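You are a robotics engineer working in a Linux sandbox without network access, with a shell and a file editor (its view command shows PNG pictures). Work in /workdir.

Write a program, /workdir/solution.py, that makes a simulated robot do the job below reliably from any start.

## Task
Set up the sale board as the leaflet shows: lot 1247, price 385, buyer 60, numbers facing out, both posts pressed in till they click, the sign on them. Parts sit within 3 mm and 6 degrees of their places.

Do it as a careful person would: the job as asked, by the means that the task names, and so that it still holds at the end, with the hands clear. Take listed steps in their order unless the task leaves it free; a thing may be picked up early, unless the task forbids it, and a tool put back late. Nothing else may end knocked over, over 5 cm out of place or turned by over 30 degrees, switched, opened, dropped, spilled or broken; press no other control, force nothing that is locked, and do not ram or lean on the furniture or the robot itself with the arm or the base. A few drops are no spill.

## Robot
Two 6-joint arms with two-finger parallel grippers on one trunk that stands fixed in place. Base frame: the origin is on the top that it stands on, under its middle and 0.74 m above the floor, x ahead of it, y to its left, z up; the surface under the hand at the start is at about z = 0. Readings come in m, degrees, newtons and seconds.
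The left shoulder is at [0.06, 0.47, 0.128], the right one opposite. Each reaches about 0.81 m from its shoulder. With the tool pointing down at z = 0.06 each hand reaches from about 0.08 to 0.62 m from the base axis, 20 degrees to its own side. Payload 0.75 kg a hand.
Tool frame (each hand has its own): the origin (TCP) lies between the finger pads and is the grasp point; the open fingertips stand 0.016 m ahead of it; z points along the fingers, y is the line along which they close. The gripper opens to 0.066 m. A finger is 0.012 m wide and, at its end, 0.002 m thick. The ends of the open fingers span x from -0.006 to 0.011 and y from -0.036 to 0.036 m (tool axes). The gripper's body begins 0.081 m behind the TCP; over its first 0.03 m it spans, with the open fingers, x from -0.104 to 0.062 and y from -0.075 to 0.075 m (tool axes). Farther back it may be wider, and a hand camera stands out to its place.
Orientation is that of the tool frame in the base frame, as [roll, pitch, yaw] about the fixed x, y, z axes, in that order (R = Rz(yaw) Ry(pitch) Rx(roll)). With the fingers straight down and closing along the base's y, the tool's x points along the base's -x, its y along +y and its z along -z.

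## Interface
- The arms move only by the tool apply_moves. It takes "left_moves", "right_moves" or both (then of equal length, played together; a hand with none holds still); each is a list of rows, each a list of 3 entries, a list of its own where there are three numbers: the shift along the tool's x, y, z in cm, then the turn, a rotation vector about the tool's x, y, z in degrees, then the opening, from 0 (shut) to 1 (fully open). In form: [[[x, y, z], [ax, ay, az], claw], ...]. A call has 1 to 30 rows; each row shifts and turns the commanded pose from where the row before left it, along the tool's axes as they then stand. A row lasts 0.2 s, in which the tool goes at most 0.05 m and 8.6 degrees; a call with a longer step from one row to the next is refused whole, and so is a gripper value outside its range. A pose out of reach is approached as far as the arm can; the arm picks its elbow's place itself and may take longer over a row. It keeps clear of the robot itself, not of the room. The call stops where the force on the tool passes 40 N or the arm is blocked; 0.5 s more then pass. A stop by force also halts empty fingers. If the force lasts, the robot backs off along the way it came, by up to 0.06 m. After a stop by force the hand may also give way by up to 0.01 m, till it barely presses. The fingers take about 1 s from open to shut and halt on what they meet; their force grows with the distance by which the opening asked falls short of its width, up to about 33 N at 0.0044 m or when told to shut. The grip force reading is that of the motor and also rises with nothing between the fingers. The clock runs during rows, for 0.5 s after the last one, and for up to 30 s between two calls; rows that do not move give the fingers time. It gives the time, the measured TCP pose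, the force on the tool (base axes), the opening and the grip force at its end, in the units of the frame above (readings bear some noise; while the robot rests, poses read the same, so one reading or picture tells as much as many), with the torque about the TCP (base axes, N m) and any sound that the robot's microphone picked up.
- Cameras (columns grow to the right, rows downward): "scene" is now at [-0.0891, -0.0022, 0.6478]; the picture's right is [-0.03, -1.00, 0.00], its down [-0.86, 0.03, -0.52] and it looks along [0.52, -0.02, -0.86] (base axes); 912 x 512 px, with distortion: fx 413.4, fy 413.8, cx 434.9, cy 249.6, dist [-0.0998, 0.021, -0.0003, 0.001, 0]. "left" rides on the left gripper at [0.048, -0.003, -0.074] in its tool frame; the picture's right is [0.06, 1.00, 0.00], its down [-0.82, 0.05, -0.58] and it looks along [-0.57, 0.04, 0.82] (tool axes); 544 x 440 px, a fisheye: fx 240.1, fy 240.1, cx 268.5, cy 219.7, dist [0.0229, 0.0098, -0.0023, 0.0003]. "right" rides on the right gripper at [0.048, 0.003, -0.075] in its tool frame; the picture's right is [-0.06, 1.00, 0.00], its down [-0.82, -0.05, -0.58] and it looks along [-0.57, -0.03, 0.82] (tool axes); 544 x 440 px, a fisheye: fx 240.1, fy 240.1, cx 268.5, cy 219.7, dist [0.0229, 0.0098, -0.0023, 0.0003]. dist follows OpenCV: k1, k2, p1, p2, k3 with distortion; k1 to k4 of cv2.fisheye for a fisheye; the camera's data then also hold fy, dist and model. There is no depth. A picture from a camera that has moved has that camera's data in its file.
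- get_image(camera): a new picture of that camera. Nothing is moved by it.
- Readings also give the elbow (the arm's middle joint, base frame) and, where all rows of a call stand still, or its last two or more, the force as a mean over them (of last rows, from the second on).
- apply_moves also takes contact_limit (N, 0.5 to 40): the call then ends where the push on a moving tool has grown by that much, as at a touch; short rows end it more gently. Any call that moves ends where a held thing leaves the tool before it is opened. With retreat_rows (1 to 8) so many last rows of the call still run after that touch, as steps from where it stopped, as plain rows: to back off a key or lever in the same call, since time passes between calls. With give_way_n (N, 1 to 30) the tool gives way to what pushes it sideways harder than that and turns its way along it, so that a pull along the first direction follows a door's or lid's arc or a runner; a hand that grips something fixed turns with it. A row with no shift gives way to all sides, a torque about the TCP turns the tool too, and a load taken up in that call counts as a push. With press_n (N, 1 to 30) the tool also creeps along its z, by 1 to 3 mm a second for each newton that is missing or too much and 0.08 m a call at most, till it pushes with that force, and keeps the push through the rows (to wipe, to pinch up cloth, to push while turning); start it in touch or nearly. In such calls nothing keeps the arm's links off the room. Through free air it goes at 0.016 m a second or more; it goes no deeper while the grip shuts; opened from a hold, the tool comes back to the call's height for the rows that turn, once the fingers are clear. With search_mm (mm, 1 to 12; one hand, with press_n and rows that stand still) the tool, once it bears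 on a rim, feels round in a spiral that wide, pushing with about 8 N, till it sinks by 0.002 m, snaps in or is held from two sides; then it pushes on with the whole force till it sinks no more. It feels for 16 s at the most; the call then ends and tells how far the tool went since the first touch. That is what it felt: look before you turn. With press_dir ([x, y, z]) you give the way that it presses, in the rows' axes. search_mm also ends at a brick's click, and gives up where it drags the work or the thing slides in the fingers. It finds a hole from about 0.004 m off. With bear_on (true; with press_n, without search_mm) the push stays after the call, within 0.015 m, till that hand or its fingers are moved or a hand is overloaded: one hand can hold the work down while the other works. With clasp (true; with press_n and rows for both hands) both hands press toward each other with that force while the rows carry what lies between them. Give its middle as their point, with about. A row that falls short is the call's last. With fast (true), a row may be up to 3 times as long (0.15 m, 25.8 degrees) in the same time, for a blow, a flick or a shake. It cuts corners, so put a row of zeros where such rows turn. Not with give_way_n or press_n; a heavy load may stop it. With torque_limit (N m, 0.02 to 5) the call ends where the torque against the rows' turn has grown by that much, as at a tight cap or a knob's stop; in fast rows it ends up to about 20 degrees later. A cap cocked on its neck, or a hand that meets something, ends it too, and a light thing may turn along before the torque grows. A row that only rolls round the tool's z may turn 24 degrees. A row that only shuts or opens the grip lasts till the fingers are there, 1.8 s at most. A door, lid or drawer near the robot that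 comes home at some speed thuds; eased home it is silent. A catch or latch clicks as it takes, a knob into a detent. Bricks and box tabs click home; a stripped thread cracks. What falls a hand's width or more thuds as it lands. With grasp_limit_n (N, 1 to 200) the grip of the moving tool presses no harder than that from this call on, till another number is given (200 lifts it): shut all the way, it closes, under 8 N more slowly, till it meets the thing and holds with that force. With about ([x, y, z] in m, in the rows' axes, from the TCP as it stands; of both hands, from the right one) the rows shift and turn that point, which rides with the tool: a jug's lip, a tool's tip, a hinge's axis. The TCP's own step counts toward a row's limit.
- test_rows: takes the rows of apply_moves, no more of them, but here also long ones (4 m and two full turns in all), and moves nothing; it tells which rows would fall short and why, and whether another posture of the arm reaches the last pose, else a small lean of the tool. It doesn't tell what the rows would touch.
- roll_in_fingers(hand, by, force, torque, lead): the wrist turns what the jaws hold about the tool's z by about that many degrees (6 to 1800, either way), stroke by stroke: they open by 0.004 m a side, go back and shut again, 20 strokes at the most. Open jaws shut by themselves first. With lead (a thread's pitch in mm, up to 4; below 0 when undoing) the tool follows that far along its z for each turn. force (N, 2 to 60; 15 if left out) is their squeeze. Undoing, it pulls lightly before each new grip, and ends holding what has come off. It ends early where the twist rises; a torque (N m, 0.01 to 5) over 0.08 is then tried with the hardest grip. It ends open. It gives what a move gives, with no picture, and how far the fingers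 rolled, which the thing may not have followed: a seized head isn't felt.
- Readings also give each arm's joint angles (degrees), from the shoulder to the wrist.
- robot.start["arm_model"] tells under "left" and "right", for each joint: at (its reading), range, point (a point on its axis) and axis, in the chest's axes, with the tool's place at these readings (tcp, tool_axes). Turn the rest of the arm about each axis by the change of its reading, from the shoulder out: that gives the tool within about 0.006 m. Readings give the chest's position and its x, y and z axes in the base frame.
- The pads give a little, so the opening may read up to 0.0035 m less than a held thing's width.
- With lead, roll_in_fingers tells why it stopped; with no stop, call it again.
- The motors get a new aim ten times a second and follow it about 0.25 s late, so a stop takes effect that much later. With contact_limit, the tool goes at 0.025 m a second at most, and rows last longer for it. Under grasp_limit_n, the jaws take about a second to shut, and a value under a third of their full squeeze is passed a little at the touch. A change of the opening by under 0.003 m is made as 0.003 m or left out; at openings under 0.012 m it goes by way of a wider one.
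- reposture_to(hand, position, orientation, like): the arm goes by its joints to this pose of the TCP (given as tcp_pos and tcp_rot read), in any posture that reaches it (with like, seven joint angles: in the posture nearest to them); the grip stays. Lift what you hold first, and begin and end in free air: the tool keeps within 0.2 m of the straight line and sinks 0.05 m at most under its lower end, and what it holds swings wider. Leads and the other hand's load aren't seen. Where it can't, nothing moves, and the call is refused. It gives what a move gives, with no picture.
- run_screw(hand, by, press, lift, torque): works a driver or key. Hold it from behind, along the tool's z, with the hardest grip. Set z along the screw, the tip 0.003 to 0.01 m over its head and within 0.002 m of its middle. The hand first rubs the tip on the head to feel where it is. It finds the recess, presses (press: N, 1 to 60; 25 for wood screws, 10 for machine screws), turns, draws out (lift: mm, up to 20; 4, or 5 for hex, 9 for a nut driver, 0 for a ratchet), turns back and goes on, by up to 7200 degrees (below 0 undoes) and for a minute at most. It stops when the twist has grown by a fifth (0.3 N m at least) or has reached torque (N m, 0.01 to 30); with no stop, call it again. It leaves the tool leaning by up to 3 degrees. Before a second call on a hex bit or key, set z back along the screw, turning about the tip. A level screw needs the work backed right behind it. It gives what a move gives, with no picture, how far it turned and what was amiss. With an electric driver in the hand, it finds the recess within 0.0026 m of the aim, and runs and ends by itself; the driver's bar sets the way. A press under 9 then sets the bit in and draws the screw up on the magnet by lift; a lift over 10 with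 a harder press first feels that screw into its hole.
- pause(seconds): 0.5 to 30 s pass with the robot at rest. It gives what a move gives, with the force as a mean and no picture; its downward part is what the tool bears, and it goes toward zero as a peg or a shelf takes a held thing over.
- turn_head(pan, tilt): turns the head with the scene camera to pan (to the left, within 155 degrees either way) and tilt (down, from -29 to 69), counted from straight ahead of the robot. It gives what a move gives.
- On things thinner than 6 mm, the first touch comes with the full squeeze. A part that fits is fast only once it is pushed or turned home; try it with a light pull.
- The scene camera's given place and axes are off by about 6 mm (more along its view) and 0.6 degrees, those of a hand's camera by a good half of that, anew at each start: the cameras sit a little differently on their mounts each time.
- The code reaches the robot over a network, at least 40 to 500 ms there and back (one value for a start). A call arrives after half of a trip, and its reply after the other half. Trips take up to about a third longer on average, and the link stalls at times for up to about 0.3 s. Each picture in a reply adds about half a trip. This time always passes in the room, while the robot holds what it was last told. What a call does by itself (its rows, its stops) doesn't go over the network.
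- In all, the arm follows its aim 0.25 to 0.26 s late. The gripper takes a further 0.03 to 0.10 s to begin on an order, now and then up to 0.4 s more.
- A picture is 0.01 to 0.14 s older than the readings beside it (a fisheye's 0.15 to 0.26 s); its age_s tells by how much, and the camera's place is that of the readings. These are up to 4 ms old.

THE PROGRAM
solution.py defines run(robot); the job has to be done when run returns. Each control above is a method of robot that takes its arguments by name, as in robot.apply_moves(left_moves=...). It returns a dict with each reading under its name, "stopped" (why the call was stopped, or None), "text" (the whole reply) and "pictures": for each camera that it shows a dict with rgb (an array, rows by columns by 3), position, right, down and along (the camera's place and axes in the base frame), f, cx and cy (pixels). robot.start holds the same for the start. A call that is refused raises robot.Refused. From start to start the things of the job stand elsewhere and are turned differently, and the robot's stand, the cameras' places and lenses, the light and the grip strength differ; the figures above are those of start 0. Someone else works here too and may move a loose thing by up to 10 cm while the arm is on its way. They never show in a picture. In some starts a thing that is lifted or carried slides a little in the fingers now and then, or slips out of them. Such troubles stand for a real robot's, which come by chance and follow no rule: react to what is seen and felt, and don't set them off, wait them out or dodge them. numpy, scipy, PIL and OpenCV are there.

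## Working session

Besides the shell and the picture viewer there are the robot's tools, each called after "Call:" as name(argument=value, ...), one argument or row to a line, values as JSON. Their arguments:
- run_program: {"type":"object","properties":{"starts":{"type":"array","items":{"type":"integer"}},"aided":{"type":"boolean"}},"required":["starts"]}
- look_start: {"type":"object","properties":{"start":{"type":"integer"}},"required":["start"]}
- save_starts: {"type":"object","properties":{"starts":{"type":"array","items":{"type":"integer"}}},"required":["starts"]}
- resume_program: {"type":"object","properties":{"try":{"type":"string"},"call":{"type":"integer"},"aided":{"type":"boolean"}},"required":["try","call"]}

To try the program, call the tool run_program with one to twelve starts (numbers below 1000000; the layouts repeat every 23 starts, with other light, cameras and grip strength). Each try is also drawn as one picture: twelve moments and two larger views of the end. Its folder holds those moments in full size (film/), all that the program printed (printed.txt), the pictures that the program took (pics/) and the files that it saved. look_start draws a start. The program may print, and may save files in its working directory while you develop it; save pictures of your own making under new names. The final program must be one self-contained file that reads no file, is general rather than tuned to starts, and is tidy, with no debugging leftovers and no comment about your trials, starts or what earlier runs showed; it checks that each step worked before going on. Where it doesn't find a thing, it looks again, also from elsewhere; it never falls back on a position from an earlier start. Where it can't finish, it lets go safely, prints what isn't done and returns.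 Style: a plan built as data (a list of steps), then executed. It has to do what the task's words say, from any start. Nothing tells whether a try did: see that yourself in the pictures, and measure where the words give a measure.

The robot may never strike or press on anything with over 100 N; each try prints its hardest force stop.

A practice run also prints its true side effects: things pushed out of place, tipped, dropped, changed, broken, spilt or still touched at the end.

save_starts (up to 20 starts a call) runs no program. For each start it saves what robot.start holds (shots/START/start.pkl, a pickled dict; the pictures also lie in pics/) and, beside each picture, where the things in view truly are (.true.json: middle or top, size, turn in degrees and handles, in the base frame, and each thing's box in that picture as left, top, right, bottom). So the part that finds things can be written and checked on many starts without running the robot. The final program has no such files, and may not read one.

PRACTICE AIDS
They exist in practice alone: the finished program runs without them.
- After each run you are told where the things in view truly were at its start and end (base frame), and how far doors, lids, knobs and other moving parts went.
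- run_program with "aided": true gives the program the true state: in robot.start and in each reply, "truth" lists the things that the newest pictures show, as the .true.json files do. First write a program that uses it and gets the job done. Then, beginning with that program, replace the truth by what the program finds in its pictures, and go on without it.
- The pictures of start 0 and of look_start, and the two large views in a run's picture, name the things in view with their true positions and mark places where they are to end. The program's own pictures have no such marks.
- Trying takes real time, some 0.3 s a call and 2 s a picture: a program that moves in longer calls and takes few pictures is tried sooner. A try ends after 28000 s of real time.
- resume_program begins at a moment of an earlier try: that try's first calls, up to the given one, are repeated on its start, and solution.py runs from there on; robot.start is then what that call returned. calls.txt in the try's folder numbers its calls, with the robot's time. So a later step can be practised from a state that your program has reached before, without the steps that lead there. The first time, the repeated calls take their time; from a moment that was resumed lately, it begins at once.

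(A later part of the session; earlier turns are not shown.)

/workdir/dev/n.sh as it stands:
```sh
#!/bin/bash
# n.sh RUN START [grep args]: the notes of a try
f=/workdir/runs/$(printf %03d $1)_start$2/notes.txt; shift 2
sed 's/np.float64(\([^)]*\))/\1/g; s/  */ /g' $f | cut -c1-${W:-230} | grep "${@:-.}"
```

Call:
run_program(
  starts=[242,243,244,245,246,247,248,249,250,251,252],
  aided=true,
)

```text
start 242: the program ran to its end; ended at 895 s after 426 calls; force stops 0; side effects: none; picture: runs/031_start242/film.png
truly, at the start (base frame, m): stepped board middle [0.356, -0.045, 0.066], turned 3.0 degrees; figure three block middle [0.225, 0.24, 0.028], turned -140.0 degrees; figure one block middle [0.366, 0.316, 0.028], turned 74.0 degrees; figure zero block middle [0.301, 0.421, 0.028], turned 7.0 degrees; figure seven block middle [0.035, 0.227, 0.028], turned -10.0 degrees; figure five block middle [0.13, 0.329, 0.028], turned 150.0 degrees; figure four block middle [0.429, -0.381, 0.028], turned -108.0 degrees; figure six block middle [0.099, -0.294, 0.028], turned -106.0 degrees; figure eight block middle [0.233, -0.478, 0.028], turned -34.0 degrees; figure two block middle [0.315, -0.203, 0.028], turned -84.0 degrees; red sign middle [0.491, 0.252, 0.025], turned -60.0 degrees; brass post middle [0.296, -0.338, 0.052], turned -88.0 degrees; brass post middle [0.298, -0.394, 0.052], turned -88.0 degrees; figure nine block middle [0.305, 0.273, 0.028], turned -87.0 degrees; post holder middle [0.297, -0.366, 0.012], turned -88.0 degrees; leaflet middle [0.598, -0.388, 0.133], turned -89.0 degrees
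truly, at the end (base frame, m): stepped board middle [0.271, -0.134, 0.066], turned -1.0 degrees; figure three block middle [0.295, -0.158, 0.074], turned -1.0 degrees; figure one block middle [0.248, -0.101, 0.112], turned -1.0 degrees; figure zero block middle [0.391, -0.216, 0.036], turned -1.0 degrees; figure seven block middle [0.392, -0.104, 0.112], turned -1.0 degrees; figure five block middle [0.392, -0.16, 0.074], turned -1.0 degrees; figure four block middle [0.344, -0.103, 0.112], turned -1.0 degrees; figure six block middle [0.343, -0.215, 0.036], turned -1.0 degrees; figure eight block middle [0.344, -0.159, 0.074], turned -1.0 degrees; figure two block middle [0.296, -0.103, 0.112], turned -1.0 degrees; red sign middle [0.272, -0.05, 0.173], turned -1.0 degrees; brass post middle [0.153, -0.048, 0.121], turned 134.0 degrees; brass post middle [0.393, -0.053, 0.121], turned -91.0 degrees; post holder middle [0.297, -0.366, 0.012], turned -88.0 degrees; figure nine block middle [0.305, 0.273, 0.028], turned -89.0 degrees; dome nut middle [0.135, 0.635, 0.011], turned -56.0 degrees
The sale board is set up.
calls 427 pictures 145 t 893.9 cpu 94

start 243: the program ran to its end; ended at 761 s after 376 calls; force stops 0; side effects: none; picture: runs/031_start243/film.png
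truly, at the start (base frame, m): stepped board middle [0.299, -0.084, 0.066], turned -88.0 degrees; figure three block middle [0.364, 0.197, 0.028], turned -92.0 degrees; figure one block middle [0.294, 0.325, 0.028], turned -91.0 degrees; figure zero block middle [0.187, 0.304, 0.028], turned 93.0 degrees; figure seven block middle [0.142, 0.178, 0.028], turned -167.0 degrees; figure five block middle [0.305, 0.134, 0.028], turned 95.0 degrees; figure four block middle [0.167, -0.348, 0.028], turned 148.0 degrees; figure six block middle [0.215, -0.288, 0.028], turned 90.0 degrees; figure eight block middle [0.481, -0.187, 0.028], turned 32.0 degrees; figure two block middle [0.127, -0.168, 0.028], turned 140.0 degrees; red sign middle [0.52, 0.198, 0.025], turned -79.0 degrees; brass post middle [0.297, -0.303, 0.052], turned -77.0 degrees; brass post middle [0.31, -0.357, 0.052], turned -77.0 degrees; post holder middle [0.304, -0.33, 0.012], turned -77.0 degrees; middle cheek middle [0.265, 0.659, 0.014], turned -90.0 degrees; outer cheek middle [0.362, 0.653, 0.015], turned -90.0 degrees
truly, at the end (base frame, m): stepped board middle [0.299, -0.084, 0.066], turned -88.0 degrees; figure three block middle [0.275, -0.109, 0.074], turned -88.0 degrees; figure one block middle [0.33, -0.06, 0.112], turned -88.0 degrees; figure zero block middle [0.222, -0.208, 0.036], turned -88.0 degrees; figure seven block middle [0.335, -0.204, 0.112], turned -88.0 degrees; figure five block middle [0.279, -0.206, 0.074], turned -88.0 degrees; figure four block middle [0.333, -0.156, 0.112], turned -88.0 degrees; figure six block middle [0.221, -0.16, 0.036], turned -88.0 degrees; figure eight block middle [0.277, -0.157, 0.074], turned -88.0 degrees; figure two block middle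 [0.333, -0.108, 0.112], turned -88.0 degrees; red sign middle [0.383, -0.082, 0.173], turned -89.0 degrees; brass post middle [0.379, 0.039, 0.121], turned -106.0 degrees; brass post middle [0.387, -0.201, 0.121], turned -73.0 degrees; post holder middle [0.302, -0.33, 0.012], turned -76.0 degrees; dome nut middle [0.135, 0.585, 0.011], turned -56.0 degrees; middle cheek middle [0.265, 0.659, 0.014], turned -90.0 degrees
The sale board is set up.
calls 377 pictures 125 t 760.5 cpu 54

start 244: the program ran to its end; ended at 778 s after 454 calls; force stops 0; side effects: none; picture: runs/031_start244/film.png
truly, at the start (base frame, m): stepped board middle [0.409, -0.026, 0.066], turned 157.0 degrees; figure three block middle [0.083, 0.239, 0.028], turned -100.0 degrees; figure one block middle [0.147, 0.068, 0.028], turned -98.0 degrees; figure zero block middle [0.144, 0.126, 0.028], turned 178.0 degrees; figure seven block middle [0.24, 0.3, 0.028], turned 9.0 degrees; figure five block middle [0.144, 0.357, 0.028], turned 177.0 degrees; figure four block middle [0.424, -0.507, 0.028], turned -27.0 degrees; figure six block middle [0.357, -0.285, 0.028], turned 79.0 degrees; figure eight block middle [0.182, -0.178, 0.028], turned 27.0 degrees; figure two block middle [0.391, -0.362, 0.028], turned -71.0 degrees; red sign middle [0.458, 0.309, 0.025], turned -33.0 degrees; brass post middle [0.171, -0.362, 0.052], turned -52.0 degrees; brass post middle [0.205, -0.406, 0.052], turned -52.0 degrees; post holder middle [0.188, -0.384, 0.012], turned -52.0 degrees; figure nine block middle [0.305, 0.273, 0.028], turned -87.0 degrees; middle cheek middle [0.265, 0.708, 0.014], turned -90.0 degrees
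truly, at the end (base frame, m): stepped board middle [0.409, -0.026, 0.066], turned 157.0 degrees; figure three block middle [0.395, 0.005, 0.074], turned 157.0 degrees; figure one block middle [0.417, -0.064, 0.112], turned 157.0 degrees; figure zero block middle [0.327, 0.095, 0.036], turned 157.0 degrees; figure seven block middle [0.284, -0.008, 0.112], turned 157.0 degrees; figure five block middle [0.306, 0.044, 0.074], turned 157.0 degrees; figure four block middle [0.329, -0.028, 0.112], turned 157.0 degrees; figure six block middle [0.372, 0.077, 0.036], turned 157.0 degrees; figure eight block middle [0.35, 0.024, 0.074], turned 157.0 degrees; figure two block middle [0.373, -0.046, 0.112], turned 158.0 degrees; red sign middle [0.376, -0.104, 0.173], turned -23.0 degrees; brass post middle [0.266, -0.057, 0.121], turned 157.0 degrees; post holder middle [0.187, -0.385, 0.012], turned -54.0 degrees; figure nine block middle [0.305, 0.273, 0.028], turned -87.0 degrees; dome nut middle [0.135, 0.635, 0.011], turned -56.0 degrees; middle cheek middle [0.265, 0.708, 0.014], turned -90.0 degrees
The sale board is set up.
calls 455 pictures 145 t 778.0 cpu 74

start 245: the program ran to its end; ended at 636 s after 379 calls; force stops 0; side effects: none; picture: runs/031_start245/film.png
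truly, at the start (base frame, m): stepped board middle [0.376, -0.097, 0.066], turned -83.0 degrees; figure three block middle [0.418, 0.129, 0.028], turned -138.0 degrees; figure one block middle [0.077, 0.186, 0.028], turned 98.0 degrees; figure zero block middle [0.249, 0.159, 0.028], turned 154.0 degrees; figure seven block middle [0.208, 0.288, 0.028], turned 146.0 degrees; figure five block middle [0.145, 0.069, 0.028], turned -82.0 degrees; figure four block middle [0.194, -0.176, 0.028], turned -27.0 degrees; figure six block middle [0.089, -0.006, 0.028], turned 45.0 degrees; figure eight block middle [0.422, -0.382, 0.028], turned -26.0 degrees; figure two block middle [0.177, -0.103, 0.028], turned 27.0 degrees; red sign middle [0.472, 0.338, 0.025], turned 93.0 degrees; brass post middle [0.284, -0.332, 0.052], turned -110.0 degrees; brass post middle [0.265, -0.384, 0.052], turned -110.0 degrees; post holder middle [0.275, -0.358, 0.012], turned -110.0 degrees; leaflet middle [0.622, -0.366, 0.133], turned -90.0 degrees; figure nine block middle [0.305, 0.273, 0.028], turned -87.0 degrees
truly, at the end (base frame, m): stepped board middle [0.376, -0.097, 0.066], turned -83.0 degrees; figure three block middle [0.356, -0.124, 0.074], turned -83.0 degrees; figure one block middle [0.405, -0.07, 0.112], turned -83.0 degrees; figure zero block middle [0.31, -0.226, 0.036], turned -83.0 degrees; figure seven block middle [0.422, -0.213, 0.112], turned -83.0 degrees; figure five block middle [0.367, -0.22, 0.074], turned -83.0 degrees; figure four block middle [0.416, -0.165, 0.112], turned -83.0 degrees; figure six block middle [0.305, -0.178, 0.036], turned -83.0 degrees; figure eight block middle [0.36, -0.172, 0.074], turned -83.0 degrees; figure two block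 middle [0.411, -0.117, 0.112], turned -83.0 degrees; red sign middle [0.459, -0.086, 0.173], turned 97.0 degrees; brass post middle [0.445, 0.032, 0.121], turned 7.0 degrees; brass post middle [0.474, -0.206, 0.121], turned 112.0 degrees; post holder middle [0.274, -0.358, 0.012], turned -110.0 degrees; figure nine block middle [0.305, 0.273, 0.028], turned -87.0 degrees; dome nut middle [0.135, 0.635, 0.011], turned -56.0 degrees
The sale board is set up.
calls 380 pictures 128 t 635.9 cpu 60

start 246: the program ran to its end; ended at 698 s after 383 calls; force stops 0; side effects: none; picture: runs/031_start246/film.png
truly, at the start (base frame, m): stepped board middle [0.241, -0.071, 0.066], turned 91.0 degrees; figure three block middle [0.582, 0.146, 0.028], turned -73.0 degrees; figure one block middle [0.212, 0.233, 0.028], turned 6.0 degrees; figure zero block middle [0.082, 0.104, 0.028], turned -42.0 degrees; figure seven block middle [0.381, -0.118, 0.028], turned 96.0 degrees; figure five block middle [0.247, 0.182, 0.028], turned 165.0 degrees; figure four block middle [0.359, -0.287, 0.028], turned 79.0 degrees; figure six block middle [0.193, -0.283, 0.028], turned -156.0 degrees; figure eight block middle [0.221, -0.407, 0.028], turned -83.0 degrees; figure two block middle [0.11, -0.287, 0.028], turned 88.0 degrees; red sign middle [0.245, 0.37, 0.025], turned -160.0 degrees; brass post middle [0.338, -0.372, 0.052], turned -107.0 degrees; brass post middle [0.322, -0.426, 0.052], turned -107.0 degrees; figure nine block middle [0.305, 0.273, 0.028], turned -87.0 degrees; outer cheek middle [0.362, 0.703, 0.015], turned -90.0 degrees; plate rest middle [0.315, 0.705, 0.006], turned -90.0 degrees
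truly, at the end (base frame, m): stepped board middle [0.241, -0.071, 0.066], turned 91.0 degrees; figure three block middle [0.265, -0.046, 0.074], turned 90.0 degrees; figure one block middle [0.21, -0.095, 0.112], turned 90.0 degrees; figure zero block middle [0.319, 0.051, 0.036], turned 91.0 degrees; figure seven block middle [0.208, 0.05, 0.112], turned 90.0 degrees; figure five block middle [0.263, 0.051, 0.074], turned 90.0 degrees; figure four block middle [0.208, 0.001, 0.112], turned 91.0 degrees; figure six block middle [0.32, 0.002, 0.036], turned 90.0 degrees; figure eight block middle [0.265, 0.002, 0.074], turned 91.0 degrees; figure two block middle [0.209, -0.047, 0.112], turned 90.0 degrees; red sign middle [0.157, -0.071, 0.173], turned -89.0 degrees; brass post middle [0.159, -0.192, 0.121], turned 150.0 degrees; brass post middle [0.156, 0.048, 0.121], turned -72.0 degrees; post holder middle [0.329, -0.399, 0.012], turned -107.0 degrees; figure nine block middle [0.305, 0.273, 0.028], turned -87.0 degrees; dome nut middle [0.135, 0.635, 0.011], turned -56.0 degrees
At the 1 of the lot: the white block has turned in the fingers.
The sale board is set up.
calls 384 pictures 125 t 697.3 cpu 64

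start 247: the program ran to its end; ended at 724 s after 371 calls; force stops 0; side effects: none; picture: runs/031_start247/film.png
truly, at the start (base frame, m): stepped board middle [0.294, 0.03, 0.066], turned -95.0 degrees; figure three block middle [0.11, 0.025, 0.028], turned 42.0 degrees; figure one block middle [0.318, 0.461, 0.028], turned 121.0 degrees; figure zero block middle [0.41, 0.243, 0.028], turned -54.0 degrees; figure seven block middle [0.194, 0.324, 0.028], turned 59.0 degrees; figure five block middle [0.121, 0.19, 0.028], turned 121.0 degrees; figure four block middle [0.398, -0.213, 0.028], turned 77.0 degrees; figure six block middle [0.144, -0.319, 0.028], turned -27.0 degrees; figure eight block middle [0.294, -0.188, 0.028], turned -38.0 degrees; figure two block middle [0.162, -0.264, 0.028], turned 162.0 degrees; red sign middle [0.518, 0.303, 0.025], turned 81.0 degrees; brass post middle [0.278, -0.281, 0.052], turned -122.0 degrees; brass post middle [0.248, -0.329, 0.052], turned -122.0 degrees; post holder middle [0.263, -0.305, 0.012], turned -122.0 degrees; figure nine block middle [0.255, 0.323, 0.028], turned -87.0 degrees; leaflet middle [0.57, -0.326, 0.133], turned -91.0 degrees
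truly, at the end (base frame, m): stepped board middle [0.294, 0.03, 0.066], turned -95.0 degrees; figure three block middle [0.267, 0.008, 0.074], turned -94.0 degrees; figure one block middle [0.328, 0.051, 0.112], turned -94.0 degrees; figure zero block middle [0.204, -0.084, 0.036], turned -95.0 degrees; figure seven block middle [0.316, -0.094, 0.112], turned -94.0 degrees; figure five block middle [0.259, -0.088, 0.074], turned -94.0 degrees; figure four block middle [0.319, -0.045, 0.112], turned -95.0 degrees; figure six block middle [0.208, -0.036, 0.036], turned -95.0 degrees; figure eight block middle [0.264, -0.041, 0.074], turned -95.0 degrees; figure two block middle [0.324, 0.002, 0.112], turned -94.0 degrees; red sign middle [0.377, 0.024, 0.173], turned -95.0 degrees; brass post middle [0.387, 0.143, 0.121], turned 145.0 degrees; brass post middle [0.368, -0.096, 0.121], turned -22.0 degrees; figure nine block middle [0.255, 0.323, 0.028], turned -87.0 degrees; post holder middle [0.263, -0.305, 0.012], turned -122.0 degrees; middle cheek middle [0.215, 0.758, 0.014], turned -90.0 degrees
The sale board is set up.
calls 372 pictures 121 t 723.5 cpu 59

start 248: the program ran to its end; ended at 669 s after 391 calls; force stops 0; side effects: none; picture: runs/031_start248/film.png
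truly, at the start (base frame, m): stepped board middle [0.339, -0.044, 0.066], turned -101.0 degrees; figure three block middle [0.081, 0.037, 0.028], turned 19.0 degrees; figure one block middle [0.167, 0.102, 0.028], turned -67.0 degrees; figure zero block middle [0.083, 0.148, 0.028], turned -25.0 degrees; figure seven block middle [0.273, 0.391, 0.028], turned -37.0 degrees; figure five block middle [0.159, 0.261, 0.028], turned 92.0 degrees; figure four block middle [0.417, -0.322, 0.028], turned -133.0 degrees; figure six block middle [0.169, -0.336, 0.028], turned -131.0 degrees; figure eight block middle [0.05, -0.09, 0.028], turned 106.0 degrees; figure two block middle [0.168, -0.266, 0.028], turned 12.0 degrees; red sign middle [0.543, 0.355, 0.025], turned -79.0 degrees; brass post middle [0.341, -0.303, 0.052], turned -103.0 degrees; brass post middle [0.328, -0.358, 0.052], turned -103.0 degrees; figure nine block middle [0.305, 0.273, 0.028], turned -87.0 degrees; outer cheek middle [0.362, 0.703, 0.015], turned -90.0 degrees; plate rest middle [0.315, 0.705, 0.006], turned -90.0 degrees
truly, at the end (base frame, m): stepped board middle [0.339, -0.044, 0.066], turned -101.0 degrees; figure three block middle [0.312, -0.064, 0.074], turned -101.0 degrees; figure one block middle [0.374, -0.027, 0.112], turned -100.0 degrees; figure zero block middle [0.238, -0.148, 0.036], turned -101.0 degrees; figure seven block middle [0.349, -0.168, 0.112], turned -100.0 degrees; figure five block middle [0.294, -0.158, 0.074], turned -101.0 degrees; figure four block middle [0.357, -0.121, 0.112], turned -101.0 degrees; figure six block middle [0.248, -0.101, 0.036], turned -101.0 degrees; figure eight block middle [0.302, -0.111, 0.074], turned -101.0 degrees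; figure two block middle [0.367, -0.074, 0.112], turned -101.0 degrees; red sign middle [0.421, -0.058, 0.173], turned -101.0 degrees; brass post middle [0.444, 0.059, 0.121], turned 140.0 degrees; brass post middle [0.4, -0.177, 0.121], turned 110.0 degrees; post holder middle [0.335, -0.33, 0.012], turned -103.0 degrees; figure nine block middle [0.305, 0.273, 0.028], turned -87.0 degrees; dome nut middle [0.135, 0.635, 0.011], turned -56.0 degrees
The sale board is set up.
calls 392 pictures 132 t 668.5 cpu 59

start 249: the program ran to its end; ended at 759 s after 409 calls; force stops 0; side effects: none; picture: runs/031_start249/film.png
truly, at the start (base frame, m): stepped board middle [0.293, -0.074, 0.066], turned 177.0 degrees; figure three block middle [0.565, 0.082, 0.028], turned 16.0 degrees; figure one block middle [0.277, 0.152, 0.028], turned 20.0 degrees; figure zero block middle [0.274, 0.078, 0.028], turned 24.0 degrees; figure seven block middle [0.222, 0.334, 0.028], turned -19.0 degrees; figure five block middle [0.148, 0.363, 0.028], turned -160.0 degrees; figure four block middle [0.207, -0.246, 0.028], turned 42.0 degrees; figure six block middle [0.386, -0.214, 0.028], turned -161.0 degrees; figure eight block middle [0.323, -0.519, 0.028], turned -136.0 degrees; figure two block middle [0.36, -0.437, 0.028], turned 32.0 degrees; red sign middle [0.382, 0.292, 0.025], turned -87.0 degrees; brass post middle [0.206, -0.344, 0.052], turned -117.0 degrees; brass post middle [0.18, -0.394, 0.052], turned -117.0 degrees; post holder middle [0.193, -0.369, 0.012], turned -117.0 degrees; outer cheek middle [0.362, 0.653, 0.015], turned -90.0 degrees; plate rest middle [0.315, 0.655, 0.006], turned -90.0 degrees
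truly, at the end (base frame, m): stepped board middle [0.293, -0.074, 0.066], turned 177.0 degrees; figure three block middle [0.269, -0.048, 0.074], turned 177.0 degrees; figure one block middle [0.314, -0.107, 0.112], turned 178.0 degrees; figure zero block middle [0.175, 0.012, 0.036], turned 177.0 degrees; figure seven block middle [0.17, -0.101, 0.112], turned 177.0 degrees; figure five block middle [0.173, -0.044, 0.074], turned 177.0 degrees; figure four block middle [0.218, -0.103, 0.112], turned 177.0 degrees; figure six block middle [0.223, 0.01, 0.036], turned 177.0 degrees; figure eight block middle [0.221, -0.047, 0.074], turned 177.0 degrees; figure two block middle [0.267, -0.105, 0.112], turned 178.0 degrees; red sign middle [0.289, -0.158, 0.173], turned -2.0 degrees; brass post middle [0.409, -0.163, 0.121], turned 72.0 degrees; brass post middle [0.17, -0.152, 0.121], turned -167.0 degrees; post holder middle [0.191, -0.372, 0.012], turned -117.0 degrees; dome nut middle [0.135, 0.585, 0.011], turned -56.0 degrees; middle cheek middle [0.265, 0.659, 0.014], turned -90.0 degrees
The sale board is set up.
calls 410 pictures 137 t 758.4 cpu 69

start 250: the program ran to its end; ended at 779 s after 406 calls; force stops 0; side effects: none; picture: runs/031_start250/film.png
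truly, at the start (base frame, m): stepped board middle [0.269, -0.056, 0.066], turned 3.0 degrees; figure three block middle [0.22, 0.282, 0.028], turned 83.0 degrees; figure one block middle [0.118, 0.353, 0.028], turned -66.0 degrees; figure zero block middle [0.036, 0.172, 0.028], turned 31.0 degrees; figure seven block middle [0.284, 0.317, 0.028], turned 51.0 degrees; figure five block middle [0.343, 0.299, 0.028], turned 49.0 degrees; figure four block middle [0.398, -0.364, 0.028], turned -66.0 degrees; figure six block middle [0.295, -0.249, 0.028], turned 69.0 degrees; figure eight block middle [0.358, -0.203, 0.028], turned -122.0 degrees; figure two block middle [0.065, -0.235, 0.028], turned -7.0 degrees; red sign middle [0.414, 0.133, 0.025], turned 14.0 degrees; brass post middle [0.224, -0.33, 0.052], turned -66.0 degrees; brass post middle [0.246, -0.382, 0.052], turned -66.0 degrees; leaflet middle [0.563, -0.447, 0.133], turned -89.0 degrees; outer cheek middle [0.312, 0.653, 0.015], turned -90.0 degrees; post holder middle [0.235, -0.356, 0.012], turned -66.0 degrees
truly, at the end (base frame, m): stepped board middle [0.269, -0.056, 0.066], turned 3.0 degrees; figure three block middle [0.295, -0.078, 0.074], turned 3.0 degrees; figure one block middle [0.244, -0.025, 0.112], turned 3.0 degrees; figure zero block middle [0.393, -0.131, 0.036], turned 3.0 degrees; figure seven block middle [0.388, -0.018, 0.112], turned 3.0 degrees; figure five block middle [0.391, -0.075, 0.074], turned 3.0 degrees; figure four block middle [0.34, -0.021, 0.112], turned 3.0 degrees; figure six block middle [0.345, -0.133, 0.036], turned 3.0 degrees; figure eight block middle [0.343, -0.077, 0.074], turned 2.0 degrees; figure two block middle [0.292, -0.024, 0.112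], turned 3.0 degrees; red sign middle [0.265, 0.028, 0.173], turned 3.0 degrees; brass post middle [0.145, 0.021, 0.121], turned -147.0 degrees; brass post middle [0.385, 0.034, 0.121], turned -57.0 degrees; post holder middle [0.234, -0.356, 0.012], turned -67.0 degrees; middle cheek middle [0.215, 0.658, 0.014], turned -90.0 degrees; outer cheek middle [0.312, 0.653, 0.015], turned -90.0 degrees
The sale board is set up.
calls 407 pictures 133 t 778.5 cpu 67

start 251: the program ran to its end; ended at 783 s after 456 calls; force stops 0; side effects: none; picture: runs/031_start251/film.png
truly, at the start (base frame, m): stepped board middle [0.393, -0.071, 0.066], turned -88.0 degrees; figure three block middle [0.452, 0.214, 0.028], turned 110.0 degrees; figure one block middle [0.163, 0.069, 0.028], turned 125.0 degrees; figure zero block middle [0.587, 0.252, 0.028], turned 105.0 degrees; figure seven block middle [0.23, 0.04, 0.028], turned 18.0 degrees; figure five block middle [0.171, 0.151, 0.028], turned 166.0 degrees; figure four block middle [0.077, -0.34, 0.028], turned 48.0 degrees; figure six block middle [0.207, -0.197, 0.028], turned 125.0 degrees; figure eight block middle [0.061, -0.12, 0.028], turned -31.0 degrees; figure two block middle [0.401, -0.351, 0.028], turned 25.0 degrees; red sign middle [0.227, 0.437, 0.025], turned 53.0 degrees; brass post middle [0.252, -0.322, 0.052], turned -106.0 degrees; brass post middle [0.236, -0.376, 0.052], turned -106.0 degrees; leaflet middle [0.629, -0.405, 0.133], turned -90.0 degrees; post holder middle [0.244, -0.349, 0.012], turned -106.0 degrees; figure nine block middle [0.305, 0.273, 0.028], turned -87.0 degrees
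truly, at the end (base frame, m): stepped board middle [0.393, -0.071, 0.066], turned -88.0 degrees; figure three block middle [0.37, -0.096, 0.074], turned -88.0 degrees; figure one block middle [0.423, -0.046, 0.112], turned -88.0 degrees; figure zero block middle [0.317, -0.195, 0.036], turned -88.0 degrees; figure seven block middle [0.429, -0.191, 0.112], turned -88.0 degrees; figure five block middle [0.373, -0.192, 0.074], turned -88.0 degrees; figure four block middle [0.428, -0.143, 0.112], turned -88.0 degrees; figure six block middle [0.315, -0.147, 0.036], turned -88.0 degrees; figure eight block middle [0.371, -0.145, 0.074], turned -88.0 degrees; figure two block middle [0.426, -0.094, 0.112], turned -88.0 degrees; red sign middle [0.476, -0.068, 0.173], turned 92.0 degrees; brass post middle [0.481, -0.188, 0.121], turned -14.0 degrees; brass post middle [0.472, 0.052, 0.121], turned -147.0 degrees; post holder middle [0.244, -0.349, 0.012], turned -106.0 degrees; figure nine block middle [0.305, 0.273, 0.028], turned -87.0 degrees; dome nut middle [0.135, 0.635, 0.011], turned -56.0 degrees
At the 1 of the lot: the white block does not show where it should.
The sale board is set up.
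calls 457 pictures 153 t 783.2 cpu 69

start 252: the program ran to its end; ended at 681 s after 361 calls; force stops 0; side effects: none; picture: runs/031_start252/film.png
truly, at the start (base frame, m): stepped board middle [0.359, 0.015, 0.066], turned 99.0 degrees; figure three block middle [0.222, 0.252, 0.028], turned 63.0 degrees; figure one block middle [0.13, 0.106, 0.028], turned 88.0 degrees; figure zero block middle [0.027, 0.311, 0.028], turned -144.0 degrees; figure seven block middle [0.334, 0.387, 0.028], turned 134.0 degrees; figure five block middle [0.244, 0.337, 0.028], turned -93.0 degrees; figure four block middle [0.385, -0.42, 0.028], turned -32.0 degrees; figure six block middle [0.19, -0.369, 0.028], turned 3.0 degrees; figure eight block middle [0.215, -0.206, 0.028], turned -159.0 degrees; figure two block middle [0.276, -0.255, 0.028], turned 119.0 degrees; red sign middle [0.526, 0.265, 0.025], turned -173.0 degrees; brass post middle [0.349, -0.292, 0.052], turned -90.0 degrees; brass post middle [0.35, -0.348, 0.052], turned -90.0 degrees; post holder middle [0.349, -0.32, 0.012], turned -90.0 degrees; leaflet middle [0.617, -0.403, 0.133], turned -91.0 degrees; figure nine block middle [0.305, 0.273, 0.028], turned -87.0 degrees
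truly, at the end (base frame, m): stepped board middle [0.359, 0.015, 0.066], turned 99.0 degrees; figure three block middle [0.378, 0.043, 0.074], turned 99.0 degrees; figure one block middle [0.33, -0.013, 0.112], turned 99.0 degrees; figure zero block middle [0.418, 0.147, 0.036], turned 99.0 degrees; figure seven block middle [0.307, 0.13, 0.112], turned 99.0 degrees; figure five block middle [0.363, 0.139, 0.074], turned 99.0 degrees; figure four block middle [0.315, 0.082, 0.112], turned 99.0 degrees; figure six block middle [0.425, 0.1, 0.036], turned 99.0 degrees; figure eight block middle [0.371, 0.09, 0.074], turned 100.0 degrees; figure two block middle [0.323, 0.034, 0.112], turned 99.0 degrees; red sign middle [0.275, 0.002, 0.173], turned 99.0 degrees; brass post middle [0.295, -0.117, 0.121], turned 49.0 degrees; brass post middle [0.257, 0.12, 0.121], turned -146.0 degrees; figure nine block middle [0.305, 0.273, 0.028], turned -87.0 degrees; post holder middle [0.349, -0.32, 0.012], turned -90.0 degrees; dome nut middle [0.135, 0.635, 0.011], turned -56.0 degrees
The sale board is set up.
calls 362 pictures 122 t 680.9 cpu 59
```

```bash
cd /workdir/dev; cat chk.py; python chk.py 31; W=170 ./n.sh 31 246 -B12 -A14 TROUBLE;  W=170 ./n.sh 31 251 -B8 -A12 TROUBLE
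```

```text
"""chk.py RUN: did each try do the job (by the last truth seen of each thing)? plus counts"""
import sys,glob,pickle,re,numpy as np
W=dict(one=('1',0,3),two=('2',0,2),four=('4',0,1),seven=('7',0,0),three=('3',1,2),eight=('8',1,1),five=('5',1,0),six=('6',2,1),zero=('0',2,0))
for run in sys.argv[1:]:
  for d in sorted(glob.glob(f'/workdir/runs/{int(run):03d}_start*'),key=lambda d:int(d.split('start')[1])):
    N=open(d+'/notes.txt').read()
    e=[float(x) for x in re.findall(r'entered (-?[\d.]+)',N)]
    tr=re.findall(r'\[(\d+) [^\]]*\] TROUBLE (.*)',N)
    print(d.split('/')[-1],'entries',len(e),'miss',sum(x<3.5 for x in e),'legs',N.count('====='),'lost',N.count('] lost'),'|','; '.join(f'{n} {t}' for n,t in tr)[:400])
031_start242 entries 14 miss 2 legs 21 lost 0 | 
031_start243 entries 12 miss 0 legs 17 lost 0 | 
031_start244 entries 15 miss 3 legs 20 lost 0 | 
031_start245 entries 13 miss 1 legs 17 lost 0 | 
031_start246 entries 12 miss 0 legs 18 lost 0 | 22 the white block has turned in the fingers 
031_start247 entries 12 miss 0 legs 17 lost 0 | 
031_start248 entries 12 miss 0 legs 19 lost 0 | 
031_start249 entries 12 miss 0 legs 20 lost 0 | 
031_start250 entries 13 miss 1 legs 19 lost 0 | 
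031_start251 entries 17 miss 5 legs 20 lost 0 | 25 the white block does not show where it should 
031_start252 entries 12 miss 0 legs 18 lost 0 | 
[5 t=6.8] found scene yellow 20 [0.58 0.15 0. ] [0. 0. 1.] 0.95 0.99
[5 t=6.8] found scene yellow 21 [0.3 0.28 0. ] [0. 0. 1.] 0.94 1.0
[5 t=6.8] found scene yellow 22 [ 0.22 -0.4 0. ] [0. 0. 1.] 0.92 1.0
[5 t=6.8] found scene blue 23 [ 0.19 -0.28 0. ] [0. 0. 1.] 0.95 0.65
[5 t=6.8] found scene blue 24 [0.08 0.11 0. ] [0. 0. 1.] 0.95 0.83
[12 t=28.6] ===== the 1 of the lot
[12 t=28.6] plan 1.4 [(0, 'l', 23, 0.2), (1, 'l', 23, 1.2)]
[14 t=33.6] home 0 [2.01 0.46 1.34] 2.2
[14 t=33.6] home 0 [ -6.08 -0.34 -44.96] 14.82
[16 t=35.7] home 1 [ 0.64 1.52 -0.77] 1.69
[17 t=37.2] shut white 16.8 for 18.0
[18 t=38.9] plan 1.6 [(0, 'l', 480, 0.1), (1, 'l', 480, 1.6)]
[22 t=45.4] TROUBLE the white block has turned in the fingers 
[24 t=51.6] ===== the 1 of the lot
[24 t=51.6] plan 6.3 [(0, 'l', 480, 0.0), (4, 'l', 480, 0.5), (4, 'l', 5, 0.9), (1, 'l', 5, 1.4)]
[24 t=51.6] plan 5.2 [(0, 'l', 480, 0.0), (33, 'l', 480, 0.6), (33, 'r', 22, 0.5), (1, 'r', 22, 0.6)]
[27 t=61.2] home 0 [2.61 1.5 2.8 ] 3.35
[27 t=61.2] home 0 [ 2.61 1.5 -30.2 ] 9.63
[29 t=63.1] home 1 [ 0.42 0.04 -1.07] 0.74
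[30 t=64.9] lowered to -0.6 1.5 [-7. 11. 3.]
[33 t=68.4] put white [-0.78 0.13 0. 0.01 -0. 0.32] (58, 1.0)
[36 t=77.4] ===== the 1 of the lot
[36 t=77.4] plan 0.2 [(0, 'r', 22, 0.0), (1, 'r', 22, 0.2)]
[39 t=87.2] home 0 [-1.91 3.86 5.32] 4.92
[44 t=92.1] home 1 [-0.81 -3.98 -4.94] 4.58
[48 t=96.1] home 2 [-1.24 0.18 2.22] 1.51
[48 t=96.1] home 0 [ -1.24 0.23 -44.78] 13.52
[17 t=41.3] home 0 [-13.68 19.26 -41.01] 26.68
[19 t=43.5] home 1 [-1.15 0.82 0.56] 1.46
[20 t=45.0] shut white 16.9 for 18.0
[21 t=46.7] plan 1.3 [(0, 'l', 480, 1.1), (1, 'l', 480, 1.3)]
[23 t=52.6] miss left white 16 0.3 [(82, 0.5, 0.95, 0), (82, 0.49, 0.97, 0)]
[23 t=52.6] miss left white 16 14.999999999999998 [(82, 0.5, 0.95, 0), (84, 0.66, 0.99, 1)]
[25 t=55.9] miss left white 16 0.3 [(94, 0.3, 0.89, 0), (94, 0.31, 0.87, 0)]
[25 t=55.9] miss left white 16 14.999999999999998 [(94, 0.3, 0.89, 0), (93, 0.46, 0.89, 1)]
[25 t=55.9] TROUBLE the white block does not show where it should 
[29 t=66.6] ===== the 1 of the lot
[30 t=70.3] plan 4.5 [(0, 'l', 480, 0.0), (1, 'l', 480, 4.5)]
[34 t=77.5] home 0 [-0.64 0.32 -1.55] 1.18
[34 t=77.5] home 0 [ -0.64 0.32 -19.55] 5.99
[39 t=82.9] home 1 [0.69 0.15 2.53] 1.28
[40 t=85.9] touched 3.2 [ 0. -0.2]
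[41 t=86.9] entered 6.9 [ 0.2 -0.2]
[42 t=88.3] lowered to 0.2 3 [ 15. -18. 4.]
[45 t=91.9] put white [-0.13 0.11 -0.14 -0.54 0.82 0.05] (53, 1.0)
[47 t=97.1] ===== the 2 of the lot
[47 t=97.1] plan 0.3 [(0, 'r', 22, 0.0), (1, 'r', 22, 0.3)]
[49 t=101.2] home 0 [1.7 2.18 3.19] 3.03
```

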